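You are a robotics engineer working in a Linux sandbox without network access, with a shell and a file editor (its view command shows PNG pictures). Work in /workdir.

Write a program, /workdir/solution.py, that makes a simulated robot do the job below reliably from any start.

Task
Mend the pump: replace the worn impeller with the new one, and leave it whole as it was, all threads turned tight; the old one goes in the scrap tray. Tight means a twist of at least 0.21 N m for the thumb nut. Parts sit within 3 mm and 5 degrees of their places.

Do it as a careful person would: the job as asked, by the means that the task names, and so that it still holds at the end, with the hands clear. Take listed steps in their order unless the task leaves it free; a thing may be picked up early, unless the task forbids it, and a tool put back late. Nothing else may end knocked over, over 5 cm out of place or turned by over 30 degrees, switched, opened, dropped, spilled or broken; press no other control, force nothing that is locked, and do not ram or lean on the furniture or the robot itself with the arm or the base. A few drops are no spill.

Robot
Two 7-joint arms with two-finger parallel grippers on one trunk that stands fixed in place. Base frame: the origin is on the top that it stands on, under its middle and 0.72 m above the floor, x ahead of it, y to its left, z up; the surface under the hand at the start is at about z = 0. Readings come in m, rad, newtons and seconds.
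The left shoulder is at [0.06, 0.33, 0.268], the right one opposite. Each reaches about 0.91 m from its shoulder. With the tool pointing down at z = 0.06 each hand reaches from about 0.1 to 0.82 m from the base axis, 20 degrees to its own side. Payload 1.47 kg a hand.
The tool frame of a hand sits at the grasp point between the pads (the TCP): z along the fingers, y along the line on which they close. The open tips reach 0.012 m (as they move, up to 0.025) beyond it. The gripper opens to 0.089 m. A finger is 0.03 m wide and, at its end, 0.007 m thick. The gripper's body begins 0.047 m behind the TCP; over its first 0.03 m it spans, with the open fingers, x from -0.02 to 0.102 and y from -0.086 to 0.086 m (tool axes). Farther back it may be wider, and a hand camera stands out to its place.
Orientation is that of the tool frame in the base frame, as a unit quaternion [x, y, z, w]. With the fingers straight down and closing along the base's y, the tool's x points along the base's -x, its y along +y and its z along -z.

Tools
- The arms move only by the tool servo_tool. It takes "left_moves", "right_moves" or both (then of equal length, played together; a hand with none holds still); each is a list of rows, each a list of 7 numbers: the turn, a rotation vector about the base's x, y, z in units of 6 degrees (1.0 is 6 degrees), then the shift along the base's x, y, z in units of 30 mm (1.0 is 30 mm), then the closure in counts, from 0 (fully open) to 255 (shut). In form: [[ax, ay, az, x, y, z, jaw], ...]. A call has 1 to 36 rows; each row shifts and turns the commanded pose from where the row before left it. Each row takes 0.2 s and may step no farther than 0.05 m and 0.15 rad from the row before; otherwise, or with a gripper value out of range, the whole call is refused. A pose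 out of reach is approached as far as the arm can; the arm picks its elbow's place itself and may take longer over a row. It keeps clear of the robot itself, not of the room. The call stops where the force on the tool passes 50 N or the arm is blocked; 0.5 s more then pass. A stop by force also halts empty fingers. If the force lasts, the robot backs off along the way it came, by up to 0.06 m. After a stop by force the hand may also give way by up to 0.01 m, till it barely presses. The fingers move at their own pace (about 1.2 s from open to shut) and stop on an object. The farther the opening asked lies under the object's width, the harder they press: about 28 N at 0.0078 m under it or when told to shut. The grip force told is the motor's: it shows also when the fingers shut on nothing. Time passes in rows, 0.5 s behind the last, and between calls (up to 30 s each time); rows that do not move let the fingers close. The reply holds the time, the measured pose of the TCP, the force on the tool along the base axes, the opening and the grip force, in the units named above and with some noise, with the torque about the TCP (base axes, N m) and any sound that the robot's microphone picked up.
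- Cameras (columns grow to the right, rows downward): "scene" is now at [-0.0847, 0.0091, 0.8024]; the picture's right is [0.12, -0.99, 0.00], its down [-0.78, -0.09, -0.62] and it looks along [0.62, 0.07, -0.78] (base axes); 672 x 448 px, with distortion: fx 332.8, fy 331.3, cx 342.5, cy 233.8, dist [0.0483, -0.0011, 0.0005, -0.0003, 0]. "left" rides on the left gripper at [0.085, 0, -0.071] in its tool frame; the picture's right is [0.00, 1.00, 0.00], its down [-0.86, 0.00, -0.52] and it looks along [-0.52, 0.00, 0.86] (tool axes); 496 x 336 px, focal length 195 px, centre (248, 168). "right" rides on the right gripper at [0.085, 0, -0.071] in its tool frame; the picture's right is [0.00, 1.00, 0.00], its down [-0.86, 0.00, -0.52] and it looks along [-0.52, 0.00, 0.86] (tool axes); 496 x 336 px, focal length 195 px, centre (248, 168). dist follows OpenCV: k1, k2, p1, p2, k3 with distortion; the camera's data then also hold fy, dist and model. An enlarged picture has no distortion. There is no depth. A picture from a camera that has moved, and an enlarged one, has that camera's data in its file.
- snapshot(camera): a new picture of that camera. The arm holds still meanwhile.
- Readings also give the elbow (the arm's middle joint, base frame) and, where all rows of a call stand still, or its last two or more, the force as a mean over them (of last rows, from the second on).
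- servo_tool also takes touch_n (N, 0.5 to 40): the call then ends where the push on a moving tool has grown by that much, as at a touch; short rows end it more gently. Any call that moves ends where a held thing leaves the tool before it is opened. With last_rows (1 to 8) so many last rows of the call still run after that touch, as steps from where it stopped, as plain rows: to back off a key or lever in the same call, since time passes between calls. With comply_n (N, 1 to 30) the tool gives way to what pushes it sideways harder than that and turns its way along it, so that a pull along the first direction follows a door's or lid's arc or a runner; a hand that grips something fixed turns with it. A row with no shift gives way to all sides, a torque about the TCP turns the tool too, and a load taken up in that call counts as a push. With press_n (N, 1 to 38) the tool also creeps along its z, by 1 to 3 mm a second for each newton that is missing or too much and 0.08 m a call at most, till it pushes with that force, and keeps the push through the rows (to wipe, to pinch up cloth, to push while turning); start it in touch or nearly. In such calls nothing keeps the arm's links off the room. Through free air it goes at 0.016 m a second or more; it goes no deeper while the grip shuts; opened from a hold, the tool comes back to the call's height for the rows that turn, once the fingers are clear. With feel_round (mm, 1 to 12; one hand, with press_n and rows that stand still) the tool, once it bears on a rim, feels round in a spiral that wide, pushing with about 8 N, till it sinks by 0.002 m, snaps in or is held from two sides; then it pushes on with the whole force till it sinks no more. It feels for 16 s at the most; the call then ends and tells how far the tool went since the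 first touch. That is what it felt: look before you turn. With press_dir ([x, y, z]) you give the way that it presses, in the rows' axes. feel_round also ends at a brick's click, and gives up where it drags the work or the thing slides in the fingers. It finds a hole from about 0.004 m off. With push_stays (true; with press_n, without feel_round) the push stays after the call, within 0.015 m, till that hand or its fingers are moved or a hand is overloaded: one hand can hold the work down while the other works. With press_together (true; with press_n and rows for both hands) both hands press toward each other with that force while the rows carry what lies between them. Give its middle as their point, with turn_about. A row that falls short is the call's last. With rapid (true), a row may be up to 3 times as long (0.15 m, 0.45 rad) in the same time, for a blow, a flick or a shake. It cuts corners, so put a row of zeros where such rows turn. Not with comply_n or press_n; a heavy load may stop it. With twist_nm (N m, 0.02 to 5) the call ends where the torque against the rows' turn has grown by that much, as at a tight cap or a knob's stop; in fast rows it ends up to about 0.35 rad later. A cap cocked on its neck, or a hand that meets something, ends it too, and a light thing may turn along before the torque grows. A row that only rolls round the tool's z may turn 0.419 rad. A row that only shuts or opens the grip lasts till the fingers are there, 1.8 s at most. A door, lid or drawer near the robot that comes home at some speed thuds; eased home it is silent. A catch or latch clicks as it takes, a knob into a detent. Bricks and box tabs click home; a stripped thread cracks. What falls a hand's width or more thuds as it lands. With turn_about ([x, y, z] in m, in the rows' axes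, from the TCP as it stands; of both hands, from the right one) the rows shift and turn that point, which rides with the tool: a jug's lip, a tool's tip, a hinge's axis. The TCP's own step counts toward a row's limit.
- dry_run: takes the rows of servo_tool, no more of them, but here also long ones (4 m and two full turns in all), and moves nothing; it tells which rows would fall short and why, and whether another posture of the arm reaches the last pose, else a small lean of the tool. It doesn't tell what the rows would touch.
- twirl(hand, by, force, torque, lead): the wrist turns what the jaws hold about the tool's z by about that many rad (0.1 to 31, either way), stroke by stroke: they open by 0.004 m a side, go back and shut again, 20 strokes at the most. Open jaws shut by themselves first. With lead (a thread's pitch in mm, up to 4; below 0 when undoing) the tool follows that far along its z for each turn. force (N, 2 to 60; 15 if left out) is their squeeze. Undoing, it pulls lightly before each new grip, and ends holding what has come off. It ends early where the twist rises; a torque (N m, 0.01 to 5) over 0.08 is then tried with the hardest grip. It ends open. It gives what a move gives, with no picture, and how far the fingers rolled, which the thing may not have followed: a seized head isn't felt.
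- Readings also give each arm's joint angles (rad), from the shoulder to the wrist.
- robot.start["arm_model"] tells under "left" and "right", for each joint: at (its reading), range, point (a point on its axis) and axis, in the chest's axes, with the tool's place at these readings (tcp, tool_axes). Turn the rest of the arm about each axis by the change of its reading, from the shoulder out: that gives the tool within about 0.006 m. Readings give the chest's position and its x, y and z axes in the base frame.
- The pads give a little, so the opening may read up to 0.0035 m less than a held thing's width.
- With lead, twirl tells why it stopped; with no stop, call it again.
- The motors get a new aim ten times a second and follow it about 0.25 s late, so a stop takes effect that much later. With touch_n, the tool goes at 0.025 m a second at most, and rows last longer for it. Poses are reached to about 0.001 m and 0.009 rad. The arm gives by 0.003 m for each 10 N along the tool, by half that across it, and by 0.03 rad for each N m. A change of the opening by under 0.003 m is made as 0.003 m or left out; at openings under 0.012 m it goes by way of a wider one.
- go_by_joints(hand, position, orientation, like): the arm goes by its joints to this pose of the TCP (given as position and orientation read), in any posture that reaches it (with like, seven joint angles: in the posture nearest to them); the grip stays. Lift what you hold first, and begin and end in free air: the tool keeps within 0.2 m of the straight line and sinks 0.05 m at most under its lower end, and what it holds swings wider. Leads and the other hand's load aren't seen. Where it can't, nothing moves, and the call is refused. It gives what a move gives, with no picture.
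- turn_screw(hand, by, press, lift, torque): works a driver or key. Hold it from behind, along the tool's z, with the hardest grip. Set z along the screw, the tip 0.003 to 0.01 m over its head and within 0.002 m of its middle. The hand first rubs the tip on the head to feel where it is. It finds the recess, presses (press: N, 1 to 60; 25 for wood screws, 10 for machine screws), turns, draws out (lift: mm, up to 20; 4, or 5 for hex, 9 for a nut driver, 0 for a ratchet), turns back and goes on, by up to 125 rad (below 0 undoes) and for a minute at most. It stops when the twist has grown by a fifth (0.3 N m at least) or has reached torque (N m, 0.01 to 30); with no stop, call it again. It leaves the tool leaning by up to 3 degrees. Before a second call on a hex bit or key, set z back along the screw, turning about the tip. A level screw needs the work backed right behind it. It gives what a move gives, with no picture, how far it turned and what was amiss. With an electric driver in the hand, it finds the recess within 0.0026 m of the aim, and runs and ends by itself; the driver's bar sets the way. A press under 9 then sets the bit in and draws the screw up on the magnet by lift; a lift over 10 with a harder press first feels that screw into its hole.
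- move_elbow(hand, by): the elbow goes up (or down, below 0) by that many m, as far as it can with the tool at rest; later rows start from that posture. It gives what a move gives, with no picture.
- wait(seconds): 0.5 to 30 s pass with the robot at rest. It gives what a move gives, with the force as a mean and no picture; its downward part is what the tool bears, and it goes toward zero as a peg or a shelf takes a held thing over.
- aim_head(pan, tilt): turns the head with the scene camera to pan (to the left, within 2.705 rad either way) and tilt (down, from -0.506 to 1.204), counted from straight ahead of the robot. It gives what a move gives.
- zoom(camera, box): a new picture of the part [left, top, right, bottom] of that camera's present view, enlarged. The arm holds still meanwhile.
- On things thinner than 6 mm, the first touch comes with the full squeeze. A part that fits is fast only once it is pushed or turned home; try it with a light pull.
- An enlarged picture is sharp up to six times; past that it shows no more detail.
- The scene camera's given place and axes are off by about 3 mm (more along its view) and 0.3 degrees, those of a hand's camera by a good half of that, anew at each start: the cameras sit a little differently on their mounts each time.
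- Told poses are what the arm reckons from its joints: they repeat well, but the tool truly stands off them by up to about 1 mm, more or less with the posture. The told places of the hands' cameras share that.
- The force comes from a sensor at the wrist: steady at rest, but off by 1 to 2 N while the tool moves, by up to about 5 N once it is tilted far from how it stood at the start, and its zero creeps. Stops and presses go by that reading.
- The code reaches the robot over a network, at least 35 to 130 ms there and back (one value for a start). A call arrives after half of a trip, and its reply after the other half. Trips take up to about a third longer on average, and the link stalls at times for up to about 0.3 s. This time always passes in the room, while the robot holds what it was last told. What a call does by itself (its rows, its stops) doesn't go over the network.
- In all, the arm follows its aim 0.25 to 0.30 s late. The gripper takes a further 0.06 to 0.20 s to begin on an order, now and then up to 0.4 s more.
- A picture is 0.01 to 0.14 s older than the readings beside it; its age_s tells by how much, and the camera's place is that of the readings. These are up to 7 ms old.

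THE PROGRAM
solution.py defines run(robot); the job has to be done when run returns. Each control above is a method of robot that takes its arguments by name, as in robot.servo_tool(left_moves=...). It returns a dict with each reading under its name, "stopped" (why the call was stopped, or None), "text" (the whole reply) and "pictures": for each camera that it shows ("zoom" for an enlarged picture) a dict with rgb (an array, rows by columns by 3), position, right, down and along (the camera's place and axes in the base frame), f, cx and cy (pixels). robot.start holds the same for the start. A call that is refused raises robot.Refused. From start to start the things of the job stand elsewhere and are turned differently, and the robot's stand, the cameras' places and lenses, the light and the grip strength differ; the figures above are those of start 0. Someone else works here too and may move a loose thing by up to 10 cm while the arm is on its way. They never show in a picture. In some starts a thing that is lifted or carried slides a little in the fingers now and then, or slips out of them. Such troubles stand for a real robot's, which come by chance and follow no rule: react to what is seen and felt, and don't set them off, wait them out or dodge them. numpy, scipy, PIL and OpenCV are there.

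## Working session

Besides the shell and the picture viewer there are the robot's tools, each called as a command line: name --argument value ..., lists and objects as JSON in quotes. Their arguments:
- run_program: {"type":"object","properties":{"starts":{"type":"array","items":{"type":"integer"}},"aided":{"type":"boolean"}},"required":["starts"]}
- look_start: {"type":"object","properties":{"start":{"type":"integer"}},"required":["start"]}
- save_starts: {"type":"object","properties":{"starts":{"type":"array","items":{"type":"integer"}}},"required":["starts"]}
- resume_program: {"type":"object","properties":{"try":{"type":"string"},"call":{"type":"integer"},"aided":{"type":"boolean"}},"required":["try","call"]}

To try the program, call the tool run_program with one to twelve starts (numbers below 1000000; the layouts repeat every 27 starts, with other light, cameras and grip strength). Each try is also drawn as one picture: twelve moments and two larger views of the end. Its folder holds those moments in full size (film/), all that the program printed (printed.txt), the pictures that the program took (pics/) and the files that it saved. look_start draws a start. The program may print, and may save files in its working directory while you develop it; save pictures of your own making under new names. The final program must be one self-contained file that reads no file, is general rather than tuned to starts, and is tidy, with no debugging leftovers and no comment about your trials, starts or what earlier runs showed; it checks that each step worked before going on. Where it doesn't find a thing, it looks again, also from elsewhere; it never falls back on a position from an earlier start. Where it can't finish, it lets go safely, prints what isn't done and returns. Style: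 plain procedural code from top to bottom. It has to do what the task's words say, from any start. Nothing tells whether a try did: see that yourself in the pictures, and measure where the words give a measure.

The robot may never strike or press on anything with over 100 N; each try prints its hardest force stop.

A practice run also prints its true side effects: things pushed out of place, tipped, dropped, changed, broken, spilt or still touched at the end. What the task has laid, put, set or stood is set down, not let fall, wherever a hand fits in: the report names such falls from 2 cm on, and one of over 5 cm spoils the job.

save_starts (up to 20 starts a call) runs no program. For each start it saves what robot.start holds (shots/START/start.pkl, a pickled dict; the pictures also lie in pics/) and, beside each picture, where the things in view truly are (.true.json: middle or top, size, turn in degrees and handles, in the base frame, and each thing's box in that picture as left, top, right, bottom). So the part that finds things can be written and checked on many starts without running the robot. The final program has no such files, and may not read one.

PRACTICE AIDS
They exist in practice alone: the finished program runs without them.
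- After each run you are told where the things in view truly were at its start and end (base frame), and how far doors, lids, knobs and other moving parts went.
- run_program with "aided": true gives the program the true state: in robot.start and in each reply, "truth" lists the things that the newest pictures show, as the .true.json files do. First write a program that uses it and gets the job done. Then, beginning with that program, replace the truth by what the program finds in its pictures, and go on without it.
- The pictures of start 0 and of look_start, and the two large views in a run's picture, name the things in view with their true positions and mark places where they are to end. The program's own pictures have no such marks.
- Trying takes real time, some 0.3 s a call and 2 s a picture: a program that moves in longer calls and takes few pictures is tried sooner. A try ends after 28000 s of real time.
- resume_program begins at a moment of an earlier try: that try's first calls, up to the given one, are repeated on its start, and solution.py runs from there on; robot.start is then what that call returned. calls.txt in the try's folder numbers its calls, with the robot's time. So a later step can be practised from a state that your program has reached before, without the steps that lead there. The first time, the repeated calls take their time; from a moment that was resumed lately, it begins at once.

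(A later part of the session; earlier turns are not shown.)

```bash
cd /workdir && sed -n 760,1240p solution.py
```

```text
    free = lattice(around * [1, 1, 0], span, 0.003)
    for middle in (job.pump.at, POLE, *SHOULDER.values()):
        free = free[apart(free, middle) > 0.055 + min(kind.radius, 0.053)]
    for place in part.not_at + [other.at for other in job.parts if other is not part and not other.lost]:
        free = free[apart(free, place) > 0.02]
    circle = np.array([level(angle) for angle in np.arange(12) * np.pi / 6]) * min(kind.radius, 0.05)
    body = np.concatenate([0.7 * circle + 0.3 * kind.height * UP, 0.15 * circle + kind.height * UP])
    for view in views:
        places = free[in_frame(view, project(view, free))]
        if len(places) == 0:
            continue
        bare, bench = bare_bench(view, job.bare)
        coloured = share_of(view, coloured_like(view, part, bench), places[:, None] + body)
        alone = share_of(view, bare, places[:, None] + circle * (1.3 + 0.015 / kind.radius))
        looks = 0.3 * np.minimum(coloured / 0.6, 1) + 0.2 * np.minimum(alone / 0.4, 1) - 0.2
        likely = np.argsort(-looks)[:max((looks > 0.1).sum(), 1)]
        shape = PLATE if kind is COVER else kind
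        field = edge_field(view, kind, max(0.8, 0.0016 / pixel_size(view, around)))
        scores = outline_scores(view, field, shape, places[likely], upright(0.0)) + looks[likely]
        at, turn = places[likely[scores.argmax()]], upright(0.0)
        if kind is COVER:
            turns = [upright(yaw) for yaw in np.radians(np.arange(0, 180, 3))]
            _, at, turn = best_match(view, COVER, lattice(at, 0.006, 0.002), turns, 0.003)
        sights.append((scores.max(), at, yaw_of(turn)))
    return likeliest(sights)


def vantages(job, hand, around):
    """Take a hand, high over the bench, to one place after another from where it sees `around`."""
    offset = around - SHOULDER[hand]
    azimuth, radius = np.clip(bearing(offset), -1.6, 1.6), np.clip(apart(offset), 0.3, 0.52)
    for swing, farther, spin in ((-0.2, 0.0, -1.6), (0.2, 0.0, 1.6), (0.0, 0.08, 0.0), (0.0, -0.08, -2.5 * SIDE[hand])):
        take_hand(job, hand)
        vantage = pose_of(hand, [azimuth + swing, max(radius + farther, 0.3), LOOKOUT, spin, 0.0])
        poses = route(hand, present_stance(job, hand), vantage, LOOKOUT)
        if can_follow(job, hand, poses):
            job.jaw[hand] = 0.0
            follow(job, hand, poses)
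            yield hand


def hands_for(job, place):
    """Both hands, first the one at work unless the place is far from it."""
    return sorted(SIDE, key=lambda hand: max(apart(place, SHOULDER[hand]), 0.6) - 0.05 * (hand == job.hand))


def look_around(job, around):
    """Views of a place, one after the other: from the hands high above it, and from the head."""
    for hand in hands_for(job, around):
        for _ in vantages(job, hand, around):
            yield snapshot(job, hand)
        park(job, hand)
        call(job, "aim_head", pan=float(np.clip(bearing(around), -1.3, 1.3)),
             tilt=float(min(np.arctan2(0.8, apart(around) + 0.08), 1.2)))
        yield snapshot(job, "scene")


def search(job, name, spot, enough, around, views):
    """The place and yaw that `spot` finds in these views, or else in a new one."""
    for seen in chain([views], ([view] for view in look_around(job, around))):
        score, at, yaw = spot(seen)
        if score >= enough:
            return at, yaw
    raise Setback(f"the {name} is not to be seen")


def find_tray(job, views):
    at, job.tray.yaw = search(job, "scrap tray", lambda seen: spot_tray(job, seen), 0.55, job.pump.at, views)
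    job.tray.at = at + TRAY_FLOOR * UP


def in_tray(job, at, margin=0.0):
    return abs(upright(job.tray.yaw).inv().apply(at - job.tray.at)[:2]).max() < TRAY_WIDTH / 2 - margin


def place_pump(job, pump):
    """Work out from the pump's place where each part sits on it."""
    job.pump = pump
    ear = STUD_OFFSET * level(pump.yaw)
    for part, offset in zip(job.parts, (ear, -ear, 0, 0, 0)):
        part.seat[:] = pump.at * [1, 1, 0] + offset + part.kind.seat * UP


def survey(job):
    """Swing the arms out of the way, and find the pump, the bare bench, the tray and the new impeller."""
    pictures = job.robot.start["pictures"]
    views = [view_of(pictures["scene"])] + [hand_view(job, hand, pictures[hand]) for hand in SIDE]
    for hand in SIDE:
        park(job, hand)
    views.append(snapshot(job, "scene"))
    at, job.cover.yaw = search(job, "pump", spot_pump, 0.45, np.array([0.4, 0.0, 0.0]), views)
    place_pump(job, SimpleNamespace(at=at, yaw=job.cover.yaw))
    job.bare = abs(apart(GRID, at) - 0.17) < 0.07
    job.bare = np.any([mapped(view, bare_bench(view, job.bare)[0]) for view in views], axis=0)
    find_tray(job, views)
    job.new.at, _ = search(job, job.new.name, lambda seen: spot_part(job, seen, job.new, at, 0.4), 0.8, at, views)
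    known = (apart(GRID, at) < 0.13) | (apart(GRID, job.tray.at) < 0.125) | (apart(GRID, job.new.at) < 0.07)
    job.headroom = CELL * ndimage.distance_transform_edt(ndimage.binary_closing(job.bare | known, iterations=3))


# ---------------------------------------------------------------- finding a part that fell or was moved

def marks(job, view, part, around):
    """Per pixel, how surely it shows the part's colour or, of the cover, its dark bore."""
    def blurred(mask, size):
        return cv2.GaussianBlur(mask.astype(np.float32), (0, 0), size / pixel_size(view, around))

    bare, bench = bare_bench(view, job.bare)
    if part.kind is COVER:
        bore = view.lab[..., 0] < 0.7 * bench[0]
        return 1.3 * (blurred(bore, 0.004) - blurred(bore, 0.018))
    return blurred(coloured_like(view, part, bench, shaded=True) & ~bare, 0.004)


def marked_points(kind, tilt):
    """Points of a part that show its mark from above when it lies at this tilt; the first is the surest."""
    if kind is IMPELLER:
        disc = [0.027 * level(angle) + 0.003 * UP for angle in np.arange(8) * np.pi / 4]
        return np.array([0.008 * UP, 0.022 * UP, 0.028 * UP, 0.034 * UP, *disc])
    return np.array([UP * (kind.waist if kind is NUT else kind.height * (tilt < np.pi / 2))])


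def marked_places(job, views, strengths, part, around):
    """Places near `around`, and not on the other parts, where all views show the part's mark."""
    step = 0.002 if part.kind is NUT else 0.003
    places = lattice(around * [1, 1, 0], 0.08, step) + np.arange(0.005, 0.14, step)[:, None, None] * UP
    sure = np.ones(places.shape[:2], bool)
    for view, strength in zip(views, strengths):
        pixels = project(view, places)
        sure &= (sample(strength, pixels) > 0.55) & in_frame(view, pixels)
    for other in job.parts:
        if other is not part and other.colour == part.colour and not other.lost:
            sure &= np.linalg.norm(places - other.at - other.kind.waist * UP, axis=-1) > 1.6 * other.kind.radius
    places = places[sure]
    return places[::1 + len(places) // 12000]


def could_rest(job, kind, fit):
    """Whether a part could lie so: neither in the bench, nor in the air clear of the pump and the tray."""
    lowest = fit.at[2] + min(fit.turn.apply([x, 0, z])[2] - radius * np.sin(tilt_of(fit.turn))
                             for x, z, radius, _ in kind.rings)
    propped = apart(fit.at, job.pump.at) < 0.14 or in_tray(job, fit.at, -0.05)
    return -0.01 < lowest < (SPOUT_TOP + 0.01 if propped else 0.03)


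def fit_lying(job, views, part, around):
    """Find a part in two views, whichever way it lies. Gives None if nothing has its colour."""
    def covered(places, turn):
        points = places[:, None] + turn.apply(marked_points(part.kind, tilt_of(turn)))
        return np.min([share_of(view, (2 * strength).clip(0, 1), points)
                       for view, strength in zip(views, strengths)], axis=0)

    strengths = [marks(job, view, part, around) for view in views]
    marked = marked_places(job, views, strengths, part, around)
    if len(marked) == 0:
        return None
    shape = PLATE if part.kind is COVER else part.kind
    fields = [edge_field(view, shape, max(1.0, 0.06 * part.kind.width / pixel_size(view, around))) for view in views]
    guesses, steps = [], 12 if part.kind is NUT else 18
    for tilt in np.linspace(0, np.pi, steps + 1):
        for yaw in np.linspace(0, 2 * np.pi, max(1, round(2 * steps * np.sin(tilt))), endpoint=False):
            turn = Rot.from_euler("ZY", [yaw, tilt])
            places = marked - turn.apply(marked_points(part.kind, tilt)[0])
            cover = covered(places, turn)
            places, cover = places[cover > cover.max() - 0.1], cover[cover > cover.max() - 0.1]
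            scores = np.array([outline_scores(view, field, shape, places, turn) for view, field in zip(views, fields)])
            guesses.append((scores.max(1).sum() + cover.max(), places[scores.sum(0).argmax()], turn))
    fits = []
    for _, at, turn in sorted(guesses, key=lambda guess: -guess[0])[:6]:
        fit = fit_outline(views, shape, at, turn, np.array([0.005, 0.005, 0.005, 0.1, 0.1, 0.1]),
                          np.array([0.001, 0.001, 0, 0, 0, 0]))
        fit.share *= covered(fit.at[None], fit.turn)[0] ** 2 * could_rest(job, shape, fit)
        if part.kind is COVER:
            turns = [fit.turn * upright(yaw) for yaw in np.radians(np.arange(0, 180, 2))]
            fit.turn = best_match(remounted(views[0], fit.mount), COVER, fit.at[None], turns, 0.003)[2]
        fits.append(fit)
    return max(fits, key=lambda fit: fit.share)


def examine(job, part, around):
    """Look at a place from several sides; gives the part's place and turn if it lies there, else None."""
    views, fits = [], []
    for hand in islice(chain(*[vantages(job, hand, around) for hand in hands_for(job, around)]), 4):
        view = close_up(job, hand, around * [1, 1, 0] + 0.04 * UP, part.kind.radius + 0.07)
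        for other in views:
            fit = fit_lying(job, [other, view], part, around)
            if fit and fit.share > 0.6:
                return fit
            fits += [fit] if fit and fit.share > 0.47 else []
        views.append(view)
    return max(fits, key=lambda fit: fit.share, default=None)


def stray_places(job, view, part):
    """Places on the bench that show the part's mark and where no other part stands, the nearest first."""
    known = [other.at + other.kind.waist * UP for other in job.parts if other is not part and not other.lost]
    bench = ndimage.binary_dilation(job.bare | (job.headroom > 0), iterations=8)
    sizes = (0.035, 0.09) if part.kind is IMPELLER else (0.012, 0.04)
    places = [place for place in patches(view, marks(job, view, part, part.at) > 0.55, part.kind.waist, sizes)
              if on_map(bench, place) and all(apart(place, shoulder) > 0.065 for shoulder in SHOULDER.values())
              and all(apart(back_project(view, project(view, place), at[2]), at) > 0.02 for at in known)]
    return sorted(places, key=lambda place: apart(place, part.at))


def locate(job, part):
    """The place and turn of a part that is not where it was."""
    examined = []
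    for view in look_around(job, part.at):
        places, fits = stray_places(job, view, part), []
        if part.kind is not NUT:
            score, at, yaw = spot_part(job, [view], part, part.at, 0.3)
            if score >= 0.8:
                return SimpleNamespace(at=at, turn=upright(yaw))
            places = [part.at] * bool(part.not_at) + [at] * int(score > 0.55) + [part.at] + places
        for place in places:
            if all(apart(place, other) > 0.04 for other in examined) and len(fits) < 2:
                examined.append(place)
                fit = examine(job, part, place)
                if fit and fit.share > 0.6:
                    return fit
                fits += [fit] if fit else []
        if fits:
            return max(fits, key=lambda fit: fit.share)
    raise Setback(f"the {part.name} is not to be seen")


# ---------------------------------------------------------------- choosing a hand, a grip and a place

def grip_for(kind, lean, heading=0.0):
    """The tool's pose in the frame of the upright part that it holds."""
    turn = attitude(heading, lean)
    return (kind.tips + HALF_FINGER * abs(np.sin(lean))) * UP - TIP * turn.apply(UP), turn


def holding(grip, foot, yaw):
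    """The tool's pose when the part stands at `foot`."""
    return foot + upright(yaw).apply(grip[0]), upright(yaw) * grip[1]


def held_at(job, hand, part):
    """The place and turn of the part in the hand."""
    position, turn = tool_pose(job, hand)
    own = turn * part.grip[1].inv()
    return position - own.apply(part.grip[0]), own


def pump_shape(job):
    """The pump as upright cylinders (place, radius, top); its outlet may be on either side."""
    outlet = upright(job.pump.yaw).apply(np.concatenate([OUTLET, -OUTLET]))
    things = [(job.pump.at, 0.053, COVER.seat)] + [(job.pump.at + point, 0.01, 0.068) for point in outlet]
    for nut in job.nuts:
        things += [(nut.seat, 0.018, COVER.seat), (nut.seat, 0.003, STUD_TOP)]
    return things


def obstacles(job, part, foot):
    """Upright cylinders (x, y, radius, top) that a hand must keep clear of with the part at `foot`."""
    things = [(shoulder, 0.065, 0.34) for shoulder in SHOULDER.values()] + [(POLE, 0.06, 1.0)]
    astray = apart(foot, part.seat) > 0.005
    if astray:
        things += pump_shape(job) + [(job.pump.at, 0.09, 0.008)]
    for other in job.parts:
        if other is not part and not other.lost and (astray or not other.seated):
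            radius = 0.053 if other.kind is COVER and other.seated else other.kind.radius
            things += [(other.at, radius, other.at[2] + other.kind.tips - 0.005),
                       (other.at, other.kind.width / 2, other.at[2] + other.kind.height)]
    if in_tray(job, foot, -0.02):
        rim = [level(angle) / abs(level(angle)).max() for angle in np.arange(96) * np.pi / 48]
        things += [(job.tray.at + point, 0.003, TRAY_RIM) for point in upright(job.tray.yaw).apply(rim) * 0.073]
    else:
        things.append((job.tray.at, 0.09, TRAY_RIM))
    return np.array([[*at[:2], radius, top] for at, radius, top in things])


def efforts(job, hand, part, grip, foot, yaws):
    """How awkward it is to hold the part at `foot` at each yaw; 0 is easy, over 15 not worth a try."""
    turned = Rot.from_rotvec(np.outer(yaws, UP))
    positions, axes = foot + turned.apply(grip[0]), (turned * grip[1]).as_matrix()
    shape = HAND_SHAPE[:, :3].copy()
    shape[:4, 1] += np.sign(shape[:4, 1]) * (part.pinch.width - NUT.width) / 2
    shape[:4, 2] += tip_reach(part.pinch.width) - TIP
    balls = positions[:, None] + (axes @ shape.T).transpose(0, 2, 1)

    wrists = balls[:, -1] - SHOULDER[hand]
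    reach = np.hypot(apart(wrists) - 0.076, wrists[:, 2])
    effort = np.maximum(0.24 - reach, reach - 0.56).clip(0) / 0.03 + 20 * ((reach < 0.14) | (reach > 0.645))

    (heading, lean), azimuth = heading_and_lean(grip[1]), bearing(foot - SHOULDER[hand])
    headings = yaws + heading
    spins = abs(wrap(headings - azimuth - SIDE[hand] * SPIN_MIDDLE))
    effort += 0.1 * spins + (spins - 2.0).clip(0) * 2 + 20 * (spins > SPIN_LIMIT)
    effort += 15 * (axes[:, :, 2] @ level(azimuth) - 0.6).clip(0)     # in line with the forearm, the wrist flips
    for place, bad_heading in job.snags:
        effort += 5 * (apart(place, positions) < 0.05) * np.exp(-(wrap(headings - bad_heading) / 0.5) ** 2)

    things = obstacles(job, part, foot)
    gaps = np.hypot((apart(balls[:, :, None], things) - things[:, 2]).clip(0),
                    (balls[:, :, None, 2] - things[:, 3]).clip(0)).min(-1) - HAND_SHAPE[:, 3]
    effort += ((0.025 - gaps).clip(0) / 0.01).sum(1) + 10 * (gaps < -0.003).any(1)
    low = np.sin(lean) ** 4
    off_bench = (HAND_SHAPE[:, 3] * (1 + low) + 0.02 - on_map(job.headroom, balls)).clip(0).sum(1)
    return effort + off_bench * (10 + 100 * low)


def yaws_for(job, hand, part, foot):
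    """The ways round that the part may be put at `foot`. A nut on its side must leave room to stand it up."""
    if part.lost and part.kind is NUT:
        later = np.min([efforts(job, hand, part, take, foot + NUT.radius * UP, HEADINGS)
                        for _, take, _, end in righting_grips(NUT, np.pi / 2) if end == 0], axis=0)
        later = ndimage.maximum_filter1d(later, 3, mode="wrap")
        return HEADINGS[later < later.min() + 2]
    if part.pinch is COVER:
        squaring = wrap(2 * (job.pump.yaw - part.yaw)) / 2 if foot is part.seat else 0.0
        return part.yaw + squaring + np.array([0, np.pi])
    return HEADINGS


def way_to(job, hand, part, grip, foot, first=()):
    """The easiest yaw at which the hand can bring the part to `foot` after the poses `first`, or None."""
    yaws = yaws_for(job, hand, part, foot)
    start = stance_of(hand, first[-1], SIDE[hand] * SPIN_MIDDLE) if first else present_stance(job, hand)
    turning = abs(wrap(yaws + heading_and_lean(grip[1])[0] - start[0] - start[3]))
    effort = efforts(job, hand, part, grip, foot, yaws) + turning * (1.5 if part.kind is COVER else 0.3)
    for k in np.argsort(effort)[:12]:
        onward = route(hand, start, holding(grip, foot, yaws[k]), travel_height(job, part))
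        if effort[k] < 15 and can_follow(job, hand, [*first, *onward]):
            return yaws[k]
    return None


def way_down(job, hand, grasp):
    """Poses that lead the open hand over a grasp and down to it."""
    return route(hand, present_stance(job, hand), raised(grasp, HOVER), travel_height(job)) + [grasp]


def by_hand(job, options):
    """The options (cost, hand, ...) in order of cost, hand by hand; each hand is made ready in its turn."""
    options = sorted(options, key=lambda option: option[0])
    for hand in dict.fromkeys(option[1] for option in options):
        take_hand(job, hand)
        yield from [option[1:] for option in options if option[1] == hand][:40]


def choose_grasp(job, part, goal):
    """A hand, grip and yaw to take the part with and, if there is a goal, to bring it there; or None."""
    straight = goal is part.seat or (part.seated and part.kind is not IMPELLER)
    options, ruled_out = [], set()
    for hand, lean in product(SIDE, (0.0,) if straight else part.kind.leans):
        grip = grip_for(part.kind, lean)
        headings = yaws_for(job, hand, part, part.at.copy())
        effort = efforts(job, hand, part, grip, part.at, headings)
        effort += 3 * abs(lean) + 2 * (hand != job.hand) + 2 * (hand not in job.mount)
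        if goal is not None:
            there = efforts(job, hand, part, grip, goal, yaws_for(job, hand, part, goal))
            effort += np.minimum(there, there.min() + 5 * (part.kind is COVER))     # the cover keeps its way round
        options += [(cost, hand, lean, heading) for cost, heading in zip(effort, headings) if cost < 17]
    for hand, lean, heading in by_hand(job, options):
        yaw = part.yaw if part.kind is COVER else heading
        grip = grip_for(part.kind, lean, heading - yaw)
        poses = way_down(job, hand, holding(grip, part.at, yaw))
        if (hand, lean) not in ruled_out and can_follow(job, hand, poses):
            if goal is None or way_to(job, hand, part, grip, goal, poses) is not None:
                return hand, grip, yaw
            ruled_out.add((hand, lean))
    return None


def free_spots(job, hand, part):
    """Places on the bare bench for the part in this hand, the handiest first."""
    spots = GRID[::3, ::3].reshape(-1, 3)
    spots = spots[(apart(spots, job.pump.at) < 0.6) & (apart(spots, job.tray.at) > 0.1)]
    room = np.minimum(on_map(CELL * ndimage.distance_transform_edt(job.bare), spots), on_map(job.headroom, spots))
    shunned = part.dead_ends + [at for at, _ in job.snags]
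    things = np.vstack([obstacles(job, part, np.zeros(3))] + [[*at[:2], 0.03, 0] for at in shunned])
    room = np.minimum(room, (apart(spots[:, None], things) - things[:, 2]).min(1)) - part.kind.radius
    goal = job.tray.at if part is job.worn else part.seat
    cost = apart(spots, part.seat) + 3 * ((0.12 if part.lost else 0.05) - room).clip(0) + 10 * (room < 0.015)
    cost += sum(2 * (0.3 - apart(spots, column)).clip(0) for column in (POLE, *SHOULDER.values()))
    cost += 5 * (SHOULDER[hand][0] + 0.04 - spots[:, 0]).clip(0)     # behind the shoulders, the arms cross
    if part.pinch is COVER:     # it keeps its yaw, so the camera needs room on that side
        camera = holding(part.grip, spots, part.yaw)[0] + (upright(part.yaw) * part.grip[1]).apply(HAND_CAMERA.at)
        cost += 8 * (0.06 - on_map(job.headroom, camera)).clip(0)
    if part.kind is NUT and job.worn.seated:     # nothing heavy is to be carried over a nut
        for end in (job.tray.at, job.new.at, *free_spots(job, hand, job.cover)[:1]):
            cost += 3 * (0.09 - np.minimum(off_line(spots, job.pump.at, end), apart(spots, end) - 0.04)).clip(0)

    def effort_at_goal(user):
        return 2 * (user != hand) + min(efforts(job, user, part, grip_for(part.kind, lean), goal, HEADINGS).min()
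                                        + 3 * abs(lean) for lean in (part.kind.leans if part is job.worn else (0.0,)))

    for user in {hand, min(SIDE, key=effort_at_goal)}:
        cost += 3 * (abs(apart(spots, SHOULDER[user]) - 0.46) - (0.06 if part.lost else 0.13)).clip(0)
    chosen = []
    for k in np.argsort(cost):
        if cost[k] < 10 and len(chosen) < 16 and (apart(spots[chosen], spots[k]) > 0.05).all():
            chosen.append(k)
            cost[k] += 0.05 * efforts(job, hand, part, part.grip, spots[k], yaws_for(job, hand, part, spots[k])).min()
    return spots[sorted(chosen, key=lambda k: cost[k])]


def waist_height(kind, tilt):
    """How high a part's waist is as it stands upright, lies on its side or stands on its head."""
    return np.interp(tilt, [0, np.pi / 2, np.pi], [kind.waist, kind.radius, kind.height - kind.waist])


def righting_grips(kind, tilt):
    """Ways to take a part that lies at this tilt, top toward x, and to set it down, upright if one move will do it.

    Each way has a cost, the grip about the waist, the grip about the spot under it once it is set down,
    and the tilt then.
    """
    def over_corner(lean, ahead, depth):
        return HALF_FINGER * abs(np.sin(lean)) + ahead * np.sin(lean) + depth * np.cos(lean)

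    ends = (0.0, np.pi / 2, np.pi) if kind is NUT else (0.0,)
    for side, end, put_lean, ahead in product((0.0, np.pi), ends, LEANS, (0.0, -0.006, 0.006, -0.011, 0.011)):
        take_lean = put_lean - np.cos(side) * (tilt - end)
        if -0.56 < take_lean < 1.12:
            lean, room = (take_lean, waist_height(kind, tilt)) if kind is NUT else (put_lean, kind.waist)
            depth = min(0.012, (room - kind.tips - over_corner(lean, ahead, 0.0)) / np.cos(lean))
            height = max(waist_height(kind, end), over_corner(put_lean, ahead, depth))
            fall = height - waist_height(kind, end)
            if depth > 0.002 and fall < 0.009:
                take, put, pinch = attitude(side, take_lean), attitude(side, put_lean), [ahead, 0, TIP - depth]
                cost = 9 * end + 2 * (abs(take_lean) + abs(put_lean)) + 100 * abs(ahead) + 400 * (fall - depth)
                yield cost, (-take.apply(pinch), take), (height * UP - put.apply(pinch), put), end


def edge_reach(edge):
    """The point of an edge pinch in the tool's frame."""
    return (tip_reach(edge.width) - EDGE_DEPTH) * UP


def turning_grips(kind, tilt):
    """Ways like those of `righting_grips` to take an overturned part by its edge and stand it on the far edge."""
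    edge, reach = kind.edge, edge_reach(kind.edge)
    for side, take_lean in product((0.0, np.pi), LEANS):
        put_lean = take_lean + np.cos(side) * (tilt - ON_EDGE)
        if edge.least_lean < put_lean < 1.45:
            take, put = attitude(side, take_lean), attitude(side, put_lean)
            pinch = np.array([kind.radius - edge.arm * np.cos(ON_EDGE), 0.0, edge.arm * np.sin(ON_EDGE)])
            cost = 2 * (take_lean ** 2 + put_lean ** 2)
            yield cost, (-take.apply(reach), take), (pinch - put.apply(reach), put), 0.0


def handles(part, turn):
    """The points that a part, turned so, can be pinched at; each with the sides that its top leans to, and its tilt."""
    if part.pinch is COVER.edge:
        ears = zip((1, -1), turn.apply([[1, 0, 0], [-1, 0, 0]]))
        return [(part.pinch.point * [end, 1, 1], np.array([bearing(ear)]), np.pi - np.arcsin(ear[2]))
                for end, ear in ears]
    sides = HEADINGS if np.sin(tilt_of(turn)) < 0.01 else np.array([bearing(turn.apply(UP))])
    return [(part.pinch.point if part.pinch.arm else part.kind.waist * UP, sides, tilt_of(turn))]


def choose_righting(job, part, lying):
    """A hand, a point of the part, a yaw, two grips and the final tilt for setting down a part that lies so."""
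    overturned = part.kind is not NUT and tilt_of(lying.turn) > ON_EDGE + 0.1
    part.pinch, options = part.kind.edge if overturned else part.kind, []
    for hand, (point, sides, tilt) in product(SIDE, handles(part, lying.turn)):
        for cost, take, put, end in (turning_grips if overturned else righting_grips)(part.kind, tilt):
            effort = efforts(job, hand, part, take, lying.at + lying.turn.apply(point), sides)
            options += [(cost + own + 2 * (hand != job.hand), hand, point, yaw, take, put, end)
                        for own, yaw in zip(effort, sides) if own < 28]
    for hand, point, yaw, take, put, end in by_hand(job, options):
        if can_follow(job, hand, way_down(job, hand, holding(take, lying.at + lying.turn.apply(point), yaw))):
            return hand, point, yaw, take, put, end
    raise Setback(f"neither hand can get at the {part.name}")


def choose_drag(job, part, top):
    """A hand, its pose with the shut fingertips on the top of a nut, and the shift that leads out into the open."""
    things, paths = obstacles(job, part, top), top + np.array([np.outer(DRAG, level(way)) for way in HEADINGS])
    room = np.minimum((apart(paths[:, :, None], things) - things[:, 2]).min(-1), on_map(job.headroom, paths))
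    path = paths[room.clip(max=0.04).sum(1).argmax()]
    part.pinch, options = SHUT, []
    for hand, lean in product(SIDE, NUT.leans):
        grip = -attitude(0.0, lean).apply([-HALF_FINGER * np.sign(lean), 0, TIP]), attitude(0.0, lean)
        effort = np.max([efforts(job, hand, part, grip, at, HEADINGS) for at in path], axis=0)
        options += [(cost + 5 * lean + 2 * (hand != job.hand), hand, holding(grip, top, heading))
                    for cost, heading in zip(effort, HEADINGS) if cost < 28]
```

```bash
cd /workdir && sed -n 1240,1745p solution.py
```

```text
                    for cost, heading in zip(effort, HEADINGS) if cost < 28]
    for hand, pose in by_hand(job, options):
        if can_follow(job, hand, way_down(job, hand, pose) + [(pose[0] + path[-1] - top, pose[1])]):
            return hand, pose, path[-1] - top
    raise Setback(f"neither hand can draw out the {part.name}")


# ---------------------------------------------------------------- measuring the pump

def roll_range(job, hand, higher=HOVER):
    """How far the last joint can turn either way, both at the present place and this much higher."""
    ends, up = [], rows_through(job, hand, [raised(tool_pose(job, hand), higher)])
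    for limit in (-SPIN_LIMIT, SPIN_LIMIT):
        angle = limit - spin_joint(job, hand)
        rows = roll_rows(job, hand, angle)
        free = len(rows)
        for first in ([], up):
            short = first_short_row(job, hand, first + rows)
            free = free if short is None else min(free, max(short - len(first) - 0.5, 0))
        ends.append(spin_joint(job, hand) + angle * free / len(rows))
    if ends[1] - ends[0] < 1.0:
        raise snagged(job, hand, f"the {hand} wrist has no room to turn")
    return ends


def calibrate(job, hand):
    """From over the pump, look at it from three sides to learn where it is and how the camera sits on the hand."""
    low, high = roll_range(job, hand, 0.02)
    position, views = tool_pose(job, hand)[0], []
    job.mount.pop(hand, None)
    for spin, higher in zip(np.linspace(low, high, 7)[1::2], (0.02, 0.0, 0.01)):
        play(job, hand, roll_rows(job, hand, spin - spin_joint(job, hand)))
        follow(job, hand, [(position + higher * UP, tool_pose(job, hand)[1])])
        views.append(close_up(job, hand, job.pump.at + 0.02 * UP, 0.103))
    fits = [fit_resting(view, PUMP, job.pump.at, upright(job.pump.yaw), 0.021) for view in views]
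    fit = fit_outline(views, PUMP, np.mean([fit.at for fit in fits], axis=0),
                      max(fits, key=lambda fit: fit.share).turn, np.array([0.005, 0.005, 0, 0, 0, 0.05]),
                      np.array([0.002, 0.002, 0.003, 0.003, 0.003, 0.003]))
    if fit.share < 0.6:
        raise Setback(f"the {hand} camera's views of the pump do not agree")
    job.mount[hand], job.pump_seen[hand] = fit.mount, SimpleNamespace(at=fit.at, yaw=yaw_of(fit.turn))
    place_pump(job, job.pump_seen[hand])
    job.cover.yaw = job.pump.yaw


def measure_with(job, hand):
    """Take a hand over the pump, if it gets there, and let it measure."""
    take_hand(job, hand)
    for spin in (-0.9, 0.0, -1.8, 0.9, 1.8):
        heading = bearing(job.pump.at - SHOULDER[hand]) + SIDE[hand] * spin
        over = holding(grip_for(COVER, 0.0), job.pump.at + HOVER * UP, heading)
        if can_follow(job, hand, route(hand, present_stance(job, hand), over, travel_height(job))):
            job.jaw[hand] = 0.0
            travel(job, hand, over)
            return calibrate(job, hand)


def measure_pump(job):
    """Let each hand that has room over the pump measure it; the one that is better placed comes last."""
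    for hand in sorted(SIDE, key=lambda hand: -abs(apart(job.pump.at, SHOULDER[hand]) - 0.48)):
        persist(job, measure_with, hand, tries=3)
    if not job.pump_seen:
        raise Setback("neither hand can measure the pump")


# ---------------------------------------------------------------- handling a part

def look_down(job, hand, kind, at, turn, grasp, span):
    """Take the open hand over a grasp and measure from there where the part is. Gives None if it is not there."""
    job.jaw[hand] = 0.0
    travel(job, hand, raised(grasp, HOVER))
    view = close_up(job, hand, at + turn.apply(0.5 * kind.height * UP), kind.radius + 0.02)
    fit = fit_resting(view, kind, at, turn, span)
    if tilt_of(turn) < 0.1 and (kind is NUT or apart(fit.at, at) > 0.004):     # a part just out of view can half fit
        return fit if fit.share > (0.7 if kind is NUT else 0.6) else None
    return fit if fit.share > 0.45 else None


def approach(job, hand, part, grasp):
    """From over a grasp, bring the open fingers round the part, the last of the way along their length."""
    play(job, hand, jaw_rows(job, hand, part.pinch.width + (0.012 if part.kind is NUT else 0.018)))
    for distance in (0.045, 0.0):
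        pose = grasp[0] - distance * grasp[1].apply(UP), grasp[1]
        if feel(job, hand, pose, 6):
            raise snagged(job, hand, f"the fingers met something on the way to the {part.name}")
        settle(job, hand, pose)


def shut_on(job, hand, part):
    if not holds(job, hand, part):
        play(job, hand, jaw_rows(job, hand, 0.0))
    if not holds(job, hand, part):
        part.lost |= not part.seated
        raise Setback(f"the fingers missed the {part.name}")


def work_along(job, hand, part, force):
    """Turn a part that binds on its pin to and fro, while pulling it up or, with a force below 0, pushing it down."""
    position, turn = tool_pose(job, hand)
    angles = (0.15 if part.kind is IMPELLER else 0.005) * np.sin(np.arange(1, 13) * np.pi / 6)
    poses = [(part.seat + upright(angle).apply(position - part.seat), upright(angle) * turn) for angle in angles]
    play(job, hand, rows_through(job, hand, poses), press_n=abs(force), press_dir=[0, 0, int(np.sign(force))])


def lift_off(job, hand, part):
    """Raise the part in the hand clear of its pin, or off the bench and out from under what juts from the pump."""
    pulls = list(PUSHES) if part.seated and part.kind is not NUT else []
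    on_pump, part.seated = part.at[2] > 0.04, False
    clear = tool_pose(job, hand)[0][2] + max(on_pump * (part.kind.mouth + 0.006 - part.at[2]), 0.008)
    while feel(job, hand, raised(tool_pose(job, hand), max(clear - tool_pose(job, hand)[0][2], 0.002)), 8):
        if not pulls:
            raise Setback(f"the {part.name} does not lift")
        work_along(job, hand, part, pulls.pop(0))
    overhang = part.kind.radius + 0.011 + max(radius - apart(part.at, at) for at, radius, _ in pump_shape(job))
    if not on_pump and overhang > 0:
        position, turn = tool_pose(job, hand)
        feel(job, hand, (position + (overhang + 0.005) * level(bearing(part.at - job.pump.at)), turn), 8)
    if not rise(job, hand, travel_height(job, part) + part.lost * part.kind.width):
        raise snagged(job, hand, f"the {part.name} is caught")


def pick_up(job, part, goal=None):
    """Take a part off the pump or the bench. Gives the hand, or None if none can bring it to `goal`."""
    for _ in range(4):
        if part.lost:
            retrieve(job, part)
        choice = choose_grasp(job, part, goal)
        if choice is None:
            return None
        hand, grip, yaw = choice
        fit = look_down(job, hand, part.kind, part.at, upright(yaw), holding(grip, part.at, yaw),
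                        0.006 if part.seated else 0.018)
        if fit:
            break
        part.lost, part.not_at = True, part.not_at + [part.at]
    else:
        raise Setback(f"the {part.name} is not where it seemed to be")
    part.at, part.yaw = fit.at, yaw_of(fit.turn)
    approach(job, hand, part, holding(grip, part.at, part.yaw))
    if part.kind is NUT and part.seated:
        unscrew(job, hand, part)
    shut_on(job, hand, part)
    position, turn = tool_pose(job, hand)
    if part.kind is not COVER:
        part.yaw = heading_and_lean(turn)[0]
    own = upright(part.yaw).inv()
    part.grip, part.not_at, job.held = (own.apply(position - part.at) * [1, 0, 1], own * turn), [], part
    lift_off(job, hand, part)
    return hand


def let_go(job, hand, part):
    """Open the fingers round a part that stands by itself, and rise clear of it."""
    at, turn = held_at(job, hand, part)
    part.at, part.yaw, job.held = at, yaw_of(turn), None
    play(job, hand, jaw_rows(job, hand, part.pinch.width + 0.012))
    if feel(job, hand, raised(tool_pose(job, hand), 0.03), 8):
        raise Setback(f"the fingers caught on the {part.name}")


def swing_down(job, hand, part, foot):
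    """Lay a part that stands on its far edge on its foot, by an arc about that edge; it swivels in the fingers."""
    position, turn = tool_pose(job, hand)
    (heading, lean), reach, arm = heading_and_lean(turn), edge_reach(part.pinch), part.pinch.arm
    pinch = position + turn.apply(reach)
    tilts = np.linspace(np.arcsin(min(pinch[2] / arm, 0.98)), max(np.arcsin((EDGE_DEPTH + 0.003) / arm), 0.2), 9)
    arc = arm * (np.outer(np.sin(tilts), UP) - np.outer(np.cos(tilts), level(bearing(pinch - foot))))
    turns = [attitude(heading, lean * min(share, 1)) for share in np.linspace(2, 0, 9)]
    poses = [(pinch + point - arc[0] - turn.apply(reach), turn) for point, turn in zip(arc, turns)]
    play(job, hand, rows_through(job, hand, poses[1:], 0.005, 0.06), touch_n=20)


def lower(job, hand, part, foot, yaw):
    """From over `foot`, set the part down there and let go of it."""
    def aloft():
        return held_at(job, hand, part)[0][2] > foot[2] + 0.011

    pose = holding(part.grip, foot, yaw)
    touched = feel(job, hand, raised(pose, 0.012), 4) or feel(job, hand, raised(pose, -0.012), 4, 0.002)
    if aloft() and not (part.lost or part.pinch.arm):     # it may have slid down in the fingers
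        with suppress(Setback):
            check_grip(job, hand, part)
    if part.pinch.arm:
        swing_down(job, hand, part, foot)
    elif aloft() or not touched:
        raise snagged(job, hand, f"the {part.name} found no firm footing")
    let_go(job, hand, part)
    part.at = foot.copy() if part.pinch.arm else np.append(part.at[:2], foot[2])


def put_on_bench(job, hand, part):
    for spot in free_spots(job, hand, part):
        yaw = way_to(job, hand, part, part.grip, spot)
        if yaw is not None:
            travel(job, hand, raised(holding(part.grip, spot, yaw), 0.05))
            return lower(job, hand, part, spot, yaw)
    raise Setback(f"there is no room on the bench for the {part.name}")


def set_aside(job, part):
    """Move a part from where it is to a handy place on the bench."""
    hand = pick_up(job, part)
    if hand is None:
        part.lost, part.not_at = not part.seated, part.not_at + [part.at]
        raise Setback(f"neither hand can get at the {part.name}")
    put_on_bench(job, hand, part)


def carry(job, part, goal, height):
    """Bring a part to `height` over its goal, by way of the bench if need be. Gives the hand and the yaw."""
    hand = pick_up(job, part, goal)
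    if hand is None:
        part.dead_ends.append(part.at.copy())
        set_aside(job, part)
        hand = pick_up(job, part, goal)
    yaw = None if hand is None else way_to(job, hand, part, part.grip, goal)
    if yaw is None:
        raise Setback(f"neither hand can bring the {part.name} to its place")
    travel(job, hand, raised(holding(part.grip, goal, yaw), height))
    return hand, yaw


# ---------------------------------------------------------------- picking up after a fall

def settled(job, part, found):
    """A measured place and turn, evened out to the nearest way in which the part can lie on something level."""
    tilt, axis = tilt_of(found.turn), found.turn.apply(UP)
    waist = found.at + part.kind.waist * axis
    step, leeway = (np.pi / 2, 0.4) if part.kind is NUT else (np.pi, 0.1)
    even = round(tilt / step) * step
    if abs(tilt - even) > leeway:
        return found
    turn = Rot.from_euler("ZY", [bearing(axis) if np.sin(even) > 0.5 else yaw_of(found.turn), even])
    lying = TRAY_FLOOR * in_tray(job, waist) + waist_height(part.kind, even)
    if abs(waist[2] - lying) < (0.003 if apart(waist, job.pump.at) < 0.1 else 0.015):
        waist[2] = lying
    return SimpleNamespace(at=waist - turn.apply(part.kind.waist * UP), turn=turn)


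def stand_up(job, part, lying):
    """Take a part as it lies and set it on the bench: upright, nearer to it, or else at a better place."""
    hand, point, yaw, take, put, end = choose_righting(job, part, lying)
    if end > max(tilt_of(lying.turn) - 0.1, 0.0):
        part.dead_ends.append(lying.at)
    grasp = holding(take, lying.at + lying.turn.apply(point), yaw)
    fit = look_down(job, hand, part.kind, lying.at, lying.turn, grasp, 0.009)
    if fit is None:
        raise snagged(job, hand, f"the {part.name} does not lie as it seemed to")
    yaw += (fit.turn * lying.turn.inv()).as_rotvec()[2]
    approach(job, hand, part, holding(take, fit.at + fit.turn.apply(point), yaw))
    shut_on(job, hand, part)
    part.grip, part.yaw, part.not_at, job.held = put, yaw, [], part
    lift_off(job, hand, part)
    part.lost = end > 0
    put_on_bench(job, hand, part)
    part.lost = True


def drag_out(job, part, lying):
    """Draw a nut out of a corner that is too tight for a grip, with the shut fingertips pressed on top of it."""
    top = lying.at + lying.turn.apply(NUT.waist * UP) + waist_height(NUT, np.pi - tilt_of(lying.turn)) * UP
    hand, pose, shift = choose_drag(job, part, top)
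    travel(job, hand, raised(pose, HOVER))
    play(job, hand, jaw_rows(job, hand, 0.0))
    if feel(job, hand, raised(pose, 0.006), 4) or not feel(job, hand, raised(pose, -0.008), 3, 0.002):
        raise snagged(job, hand, f"the fingertips did not get onto the {part.name}")
    position, turn = raised(tool_pose(job, hand), -0.0015)     # the arm's give makes this a push of some 5 N
    play(job, hand, rows_through(job, hand, [(position, turn), (position + shift, turn)], 0.004), touch_n=15)
    part.at, part.not_at = part.at + shift, []
    if not rise(job, hand, travel_height(job)):
        raise Setback("the hand is caught")


def retrieve(job, part):
    """Find a part that fell or was moved, and see to it that it stands upright, on the bench or on its pin."""
    kind = part.kind
    for _ in range(6):
        found = settled(job, part, locate(job, part))
        part.at, part.yaw, part.pinch = found.at.copy(), yaw_of(found.turn), kind
        standing = tilt_of(found.turn) < 0.01
        on_pin = apart(part.at, part.seat) < 0.004 and kind.seat - 0.006 < part.at[2] < kind.rest + 0.004
        part.seated = standing and on_pin
        if part.seated:
            part.at[2] = np.clip(part.at[2], kind.seat, kind.rest)
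        handy = min(efforts(job, hand, part, grip_for(kind, 0.0), part.at, HEADINGS).min() for hand in SIDE) < 8
        if part.seated or (standing and part.at[2] < 0.001 and (handy or kind is not NUT)):
            part.lost = False
            return
        remedy = drag_out if part.hemmed else stand_up
        part.hemmed = kind is NUT and not part.hemmed and part.at[2] < 0.03     # if the one fails, the other is next
        remedy(job, part, found)
        part.hemmed = False
    raise Setback(f"the {part.name} cannot be stood up")


# ---------------------------------------------------------------- the threads

def regrip(job, hand, nut, axis, spin):
    """Let go of a nut, roll the last joint to `spin`, centre on the nut's axis and grip again."""
    play(job, hand, jaw_rows(job, hand, NUT.width + 0.009))
    if play(job, hand, roll_rows(job, hand, spin - spin_joint(job, hand)), twist_nm=0.4):
        raise Setback(f"the fingers met something beside the {nut.name}")
    follow(job, hand, [(axis, attitude(heading_and_lean(tool_pose(job, hand)[1])[0]))], 0.01)
    shut_on(job, hand, nut)


def unscrew(job, hand, nut):
    """Turn a nut that stands between the fingers until a light pull lifts it."""
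    low, high = roll_range(job, hand)
    axis, risen = tool_pose(job, hand)[0] + 0.001 * UP, 0.0
    for _ in range(int(10 * 2 * np.pi / (high - low)) + 1):
        regrip(job, hand, nut, axis + risen * UP, low)
        play(job, hand, roll_rows(job, hand, high - low))
        risen = min(risen + PITCH * (high - low) / (2 * np.pi), NUT.rest - nut.at[2])
        before = tool_pose(job, hand)
        if not feel(job, hand, raised(before, 0.008), 8):
            nut.at = nut.at + (risen + tool_pose(job, hand)[0][2] - before[0][2]) * UP
            return
    raise Setback(f"the {nut.name} does not come off its thread")


def run_down(job, hand, nut, axis, low, high):
    """Turn a nut clockwise, stroke by stroke, until it begins to bind."""
    for _ in range(int(9 * 2 * np.pi / (high - low)) + 1):
        regrip(job, hand, nut, axis, high)
        down = [[0, 0, 0, 0, 0, -PITCH / 0.03, job.jaw[hand]]]
        if play(job, hand, down + roll_rows(job, hand, low - high), twist_nm=0.15):
            return
    raise Setback(f"the {nut.name} does not take its thread")


def screw_tight(job, hand, nut):
    """Turn home a nut that stands on its stud between the fingers, until it has twice withstood the twist."""
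    axis = holding(grip_for(NUT, 0.0), nut.seat, 0.0)[0] + 0.004 * UP     # the fingertips keep off the cover
    (low, high), withstood = roll_range(job, hand), 0
    for twist in TIGHT_TWISTS:
        if not withstood:
            run_down(job, hand, nut, axis, low, high)
        regrip(job, hand, nut, axis, (low + high) / 2)
        reply = call(job, "twirl", hand=hand, by=4.0, force=30, lead=PITCH * 1000, torque=twist)
        withstood += "rose to the torque" in reply["text"]
        play(job, hand, jaw_rows(job, hand, NUT.width + 0.012))
        if withstood == 2:
            return
    raise Setback(f"the {nut.name} does not turn tight")


# ---------------------------------------------------------------- the steps of the job

def check_grip(job, hand, part):
    """See whether the part has slid in the fingers, and allow for it."""
    at, turn = held_at(job, hand, part)
    view = close_up(job, hand, at + 0.5 * part.kind.height * UP, part.kind.radius + 0.012)
    fit = fit_held(view, part, at, turn)
    if fit.share < (0.5 if part.kind is COVER else 0.58):
        raise Setback(f"the {part.name} sits askew in the fingers")
    position, tool = tool_pose(job, hand)
    across, offset = tool.apply([0, 1, 0]), position - fit.at
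    part.grip = fit.turn.inv().apply(offset - (offset @ across) * across), fit.turn.inv() * tool


def sink(job, hand, part):
    """Let the part down, pushing harder only once it is on its pin. Tells whether it got on."""
    def height():
        return held_at(job, hand, part)[0][2]

    kind = part.kind
    for force in (4, 6, 8):
        if height() > kind.rest + 0.0015:
            depth = height() - kind.rest + 0.003 + force / 2500     # the arm gives a little under the push
            feel(job, hand, raised(tool_pose(job, hand), -depth), force, 0.002)
    for force in PUSHES:
        if kind is not NUT and kind.rest + 0.0015 < height() < kind.mouth - 0.005:
            work_along(job, hand, part, -force)
    return height() < kind.mouth - 0.005


def push_on(job, hand, part, yaw):
    """From over its seat, find the pin with the part and push it down on it."""
    check_grip(job, hand, part)
    for ahead, aside in PROBES:
        over = part.seat + upright(yaw).apply([ahead, aside, part.kind.mouth + 0.006 - part.kind.seat])
        settle(job, hand, holding(part.grip, over, yaw))
        if sink(job, hand, part):
            return
        feel(job, hand, holding(part.grip, over, yaw), 8)
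    raise Setback(f"the {part.name} does not find its pin")


def check_seated(job, hand, part):
    """Look at a part that has been put on the pump and measure how it sits."""
    kind, heading = part.kind, heading_and_lean(tool_pose(job, hand)[1])[0]
    part.at, part.yaw = part.seat.copy(), job.pump.yaw
    travel(job, hand, raised(holding(grip_for(kind, 0.0), part.seat, heading), HOVER))
    play(job, hand, jaw_rows(job, hand, FULL_OPENING))
    view = close_up(job, hand, part.seat + 0.5 * kind.height * UP, kind.radius + 0.02)
    _, at, turn = best_match(view, kind, part.seat + np.outer(np.arange(30) / 1000, UP), [upright(part.yaw)], 0.0015)
    fit = fit_outline([view], kind, at, turn, np.array([0.0005, 0.0005, 0.005, 0, 0, 0.01]))
    if fit.share < 0.5 or abs(fit.at - part.seat).max() > (0.003 if hand in job.mount else 0.005):
        part.lost = True
        raise Setback(f"the {part.name} does not sit right")


def refit(job, part):
    """Put a part on the pump; a nut is turned tight."""
    hand, yaw = carry(job, part, part.seat, part.kind.mouth + 0.015 - part.kind.seat)
    push_on(job, hand, part, yaw)
    part.seated = True
    if part.kind is NUT:
        part.at, part.lost, job.held = part.seat.copy(), True, None
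        screw_tight(job, hand, part)
        part.lost = False
    else:
        let_go(job, hand, part)
    check_seated(job, hand, part)


def scrap(job, part):
    """Lay a part in the scrap tray."""
    hand, yaw = carry(job, part, job.tray.at, 0.08)
    for _ in range(3):
        expected = job.tray.at
        find_tray(job, [snapshot(job, hand)])
        if apart(job.tray.at, expected) < 0.015:
            break
        yaw = way_to(job, hand, part, part.grip, job.tray.at)
        if yaw is None:
            raise Setback("the scrap tray is out of this hand's reach")
        travel(job, hand, raised(holding(part.grip, job.tray.at, yaw), 0.08))
    lower(job, hand, part, job.tray.at, yaw)
    fit = look_down(job, hand, part.kind, part.at, upright(yaw), holding(part.grip, part.at, yaw), 0.018)
    find_tray(job, [snapshot(job, hand)])
    if fit is None or not in_tray(job, fit.at, 0.03):
        part.lost = True
        raise Setback(f"the {part.name} is not in the scrap tray")


def recover(job):
    """After a setback, free the hand: stand what it holds on the bench, and rise."""
    hand, part = job.hand, job.held
    if hand is None:
        return
    if part and rise(job, hand, travel_height(job, part)):
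        put_on_bench(job, hand, part)
        part.lost = True
    elif part:
        part.at, part.lost, job.held = tool_pose(job, hand)[0] * [1, 1, 0], True, None
    play(job, hand, jaw_rows(job, hand, job.now[hand + "_gripper_width"] + 0.01))
    if not rise(job, hand, travel_height(job)):
        raise Setback("the hand is caught")


def persist(job, step, *arguments, tries=8):
    """Do a step, and after a setback start it afresh. Tells whether it got done."""
    for attempt in range(tries):
        try:
            if attempt:
                recover(job)
            step(job, *arguments)
            return True
        except (Setback, ValueError, cv2.error) as setback:     # the last two: a view with nothing in it to fit
            print("Setback:", setback)
    return False


def withdraw(job):
    """Let go safely and take the hand clear of the work."""
    recover(job)
    if job.hand:
        park(job, job.hand)


def new_part(name, kind, colour, seated):
    seat = np.zeros(3)
    return SimpleNamespace(name=name, kind=kind, colour=colour, seat=seat, at=seat, yaw=0.0, seated=seated,
                           lost=False, hemmed=False, not_at=[], dead_ends=[], pinch=kind, grip=grip_for(kind, 0.0))


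def run(robot):
    nuts = [new_part("thumb nut", NUT, "red", True) for _ in range(2)]
    cover = new_part("pump cover", COVER, "grey", True)
    worn = new_part("worn impeller", IMPELLER, "brown", True)
    new = new_part("new impeller", IMPELLER, "white", False)
    job = SimpleNamespace(
        robot=robot, now=dict(robot.start), jaw={"left": 0.0, "right": 0.0}, hand=None, held=None,
        mount={}, pump=None, pump_seen={}, tray=SimpleNamespace(), snags=[],
        nuts=nuts, cover=cover, worn=worn, new=new, parts=[*nuts, cover, worn, new])
    steps = [("find the pump, the tray and the new impeller", survey),
             ("measure the pump", measure_pump),
             ("take off the first nut", set_aside, nuts[0]),
             ("take off the second nut", set_aside, nuts[1]),
             ("take off the cover", set_aside, cover),
             ("lay the worn impeller in the scrap tray", scrap, worn),
             ("fit the new impeller", refit, new),
             ("fit the cover", refit, cover),
             ("fit and tighten the first nut", refit, nuts[0]),
             ("fit and tighten the second nut", refit, nuts[1])]
    while steps and persist(job, *steps[0][1:]):
        steps.pop(0)
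    undone = [step[0] for step in steps] + ([] if persist(job, withdraw) else ["take the hands clear"])
    print("Not done: " + "; ".join(undone) if undone else "The pump is mended.")
```

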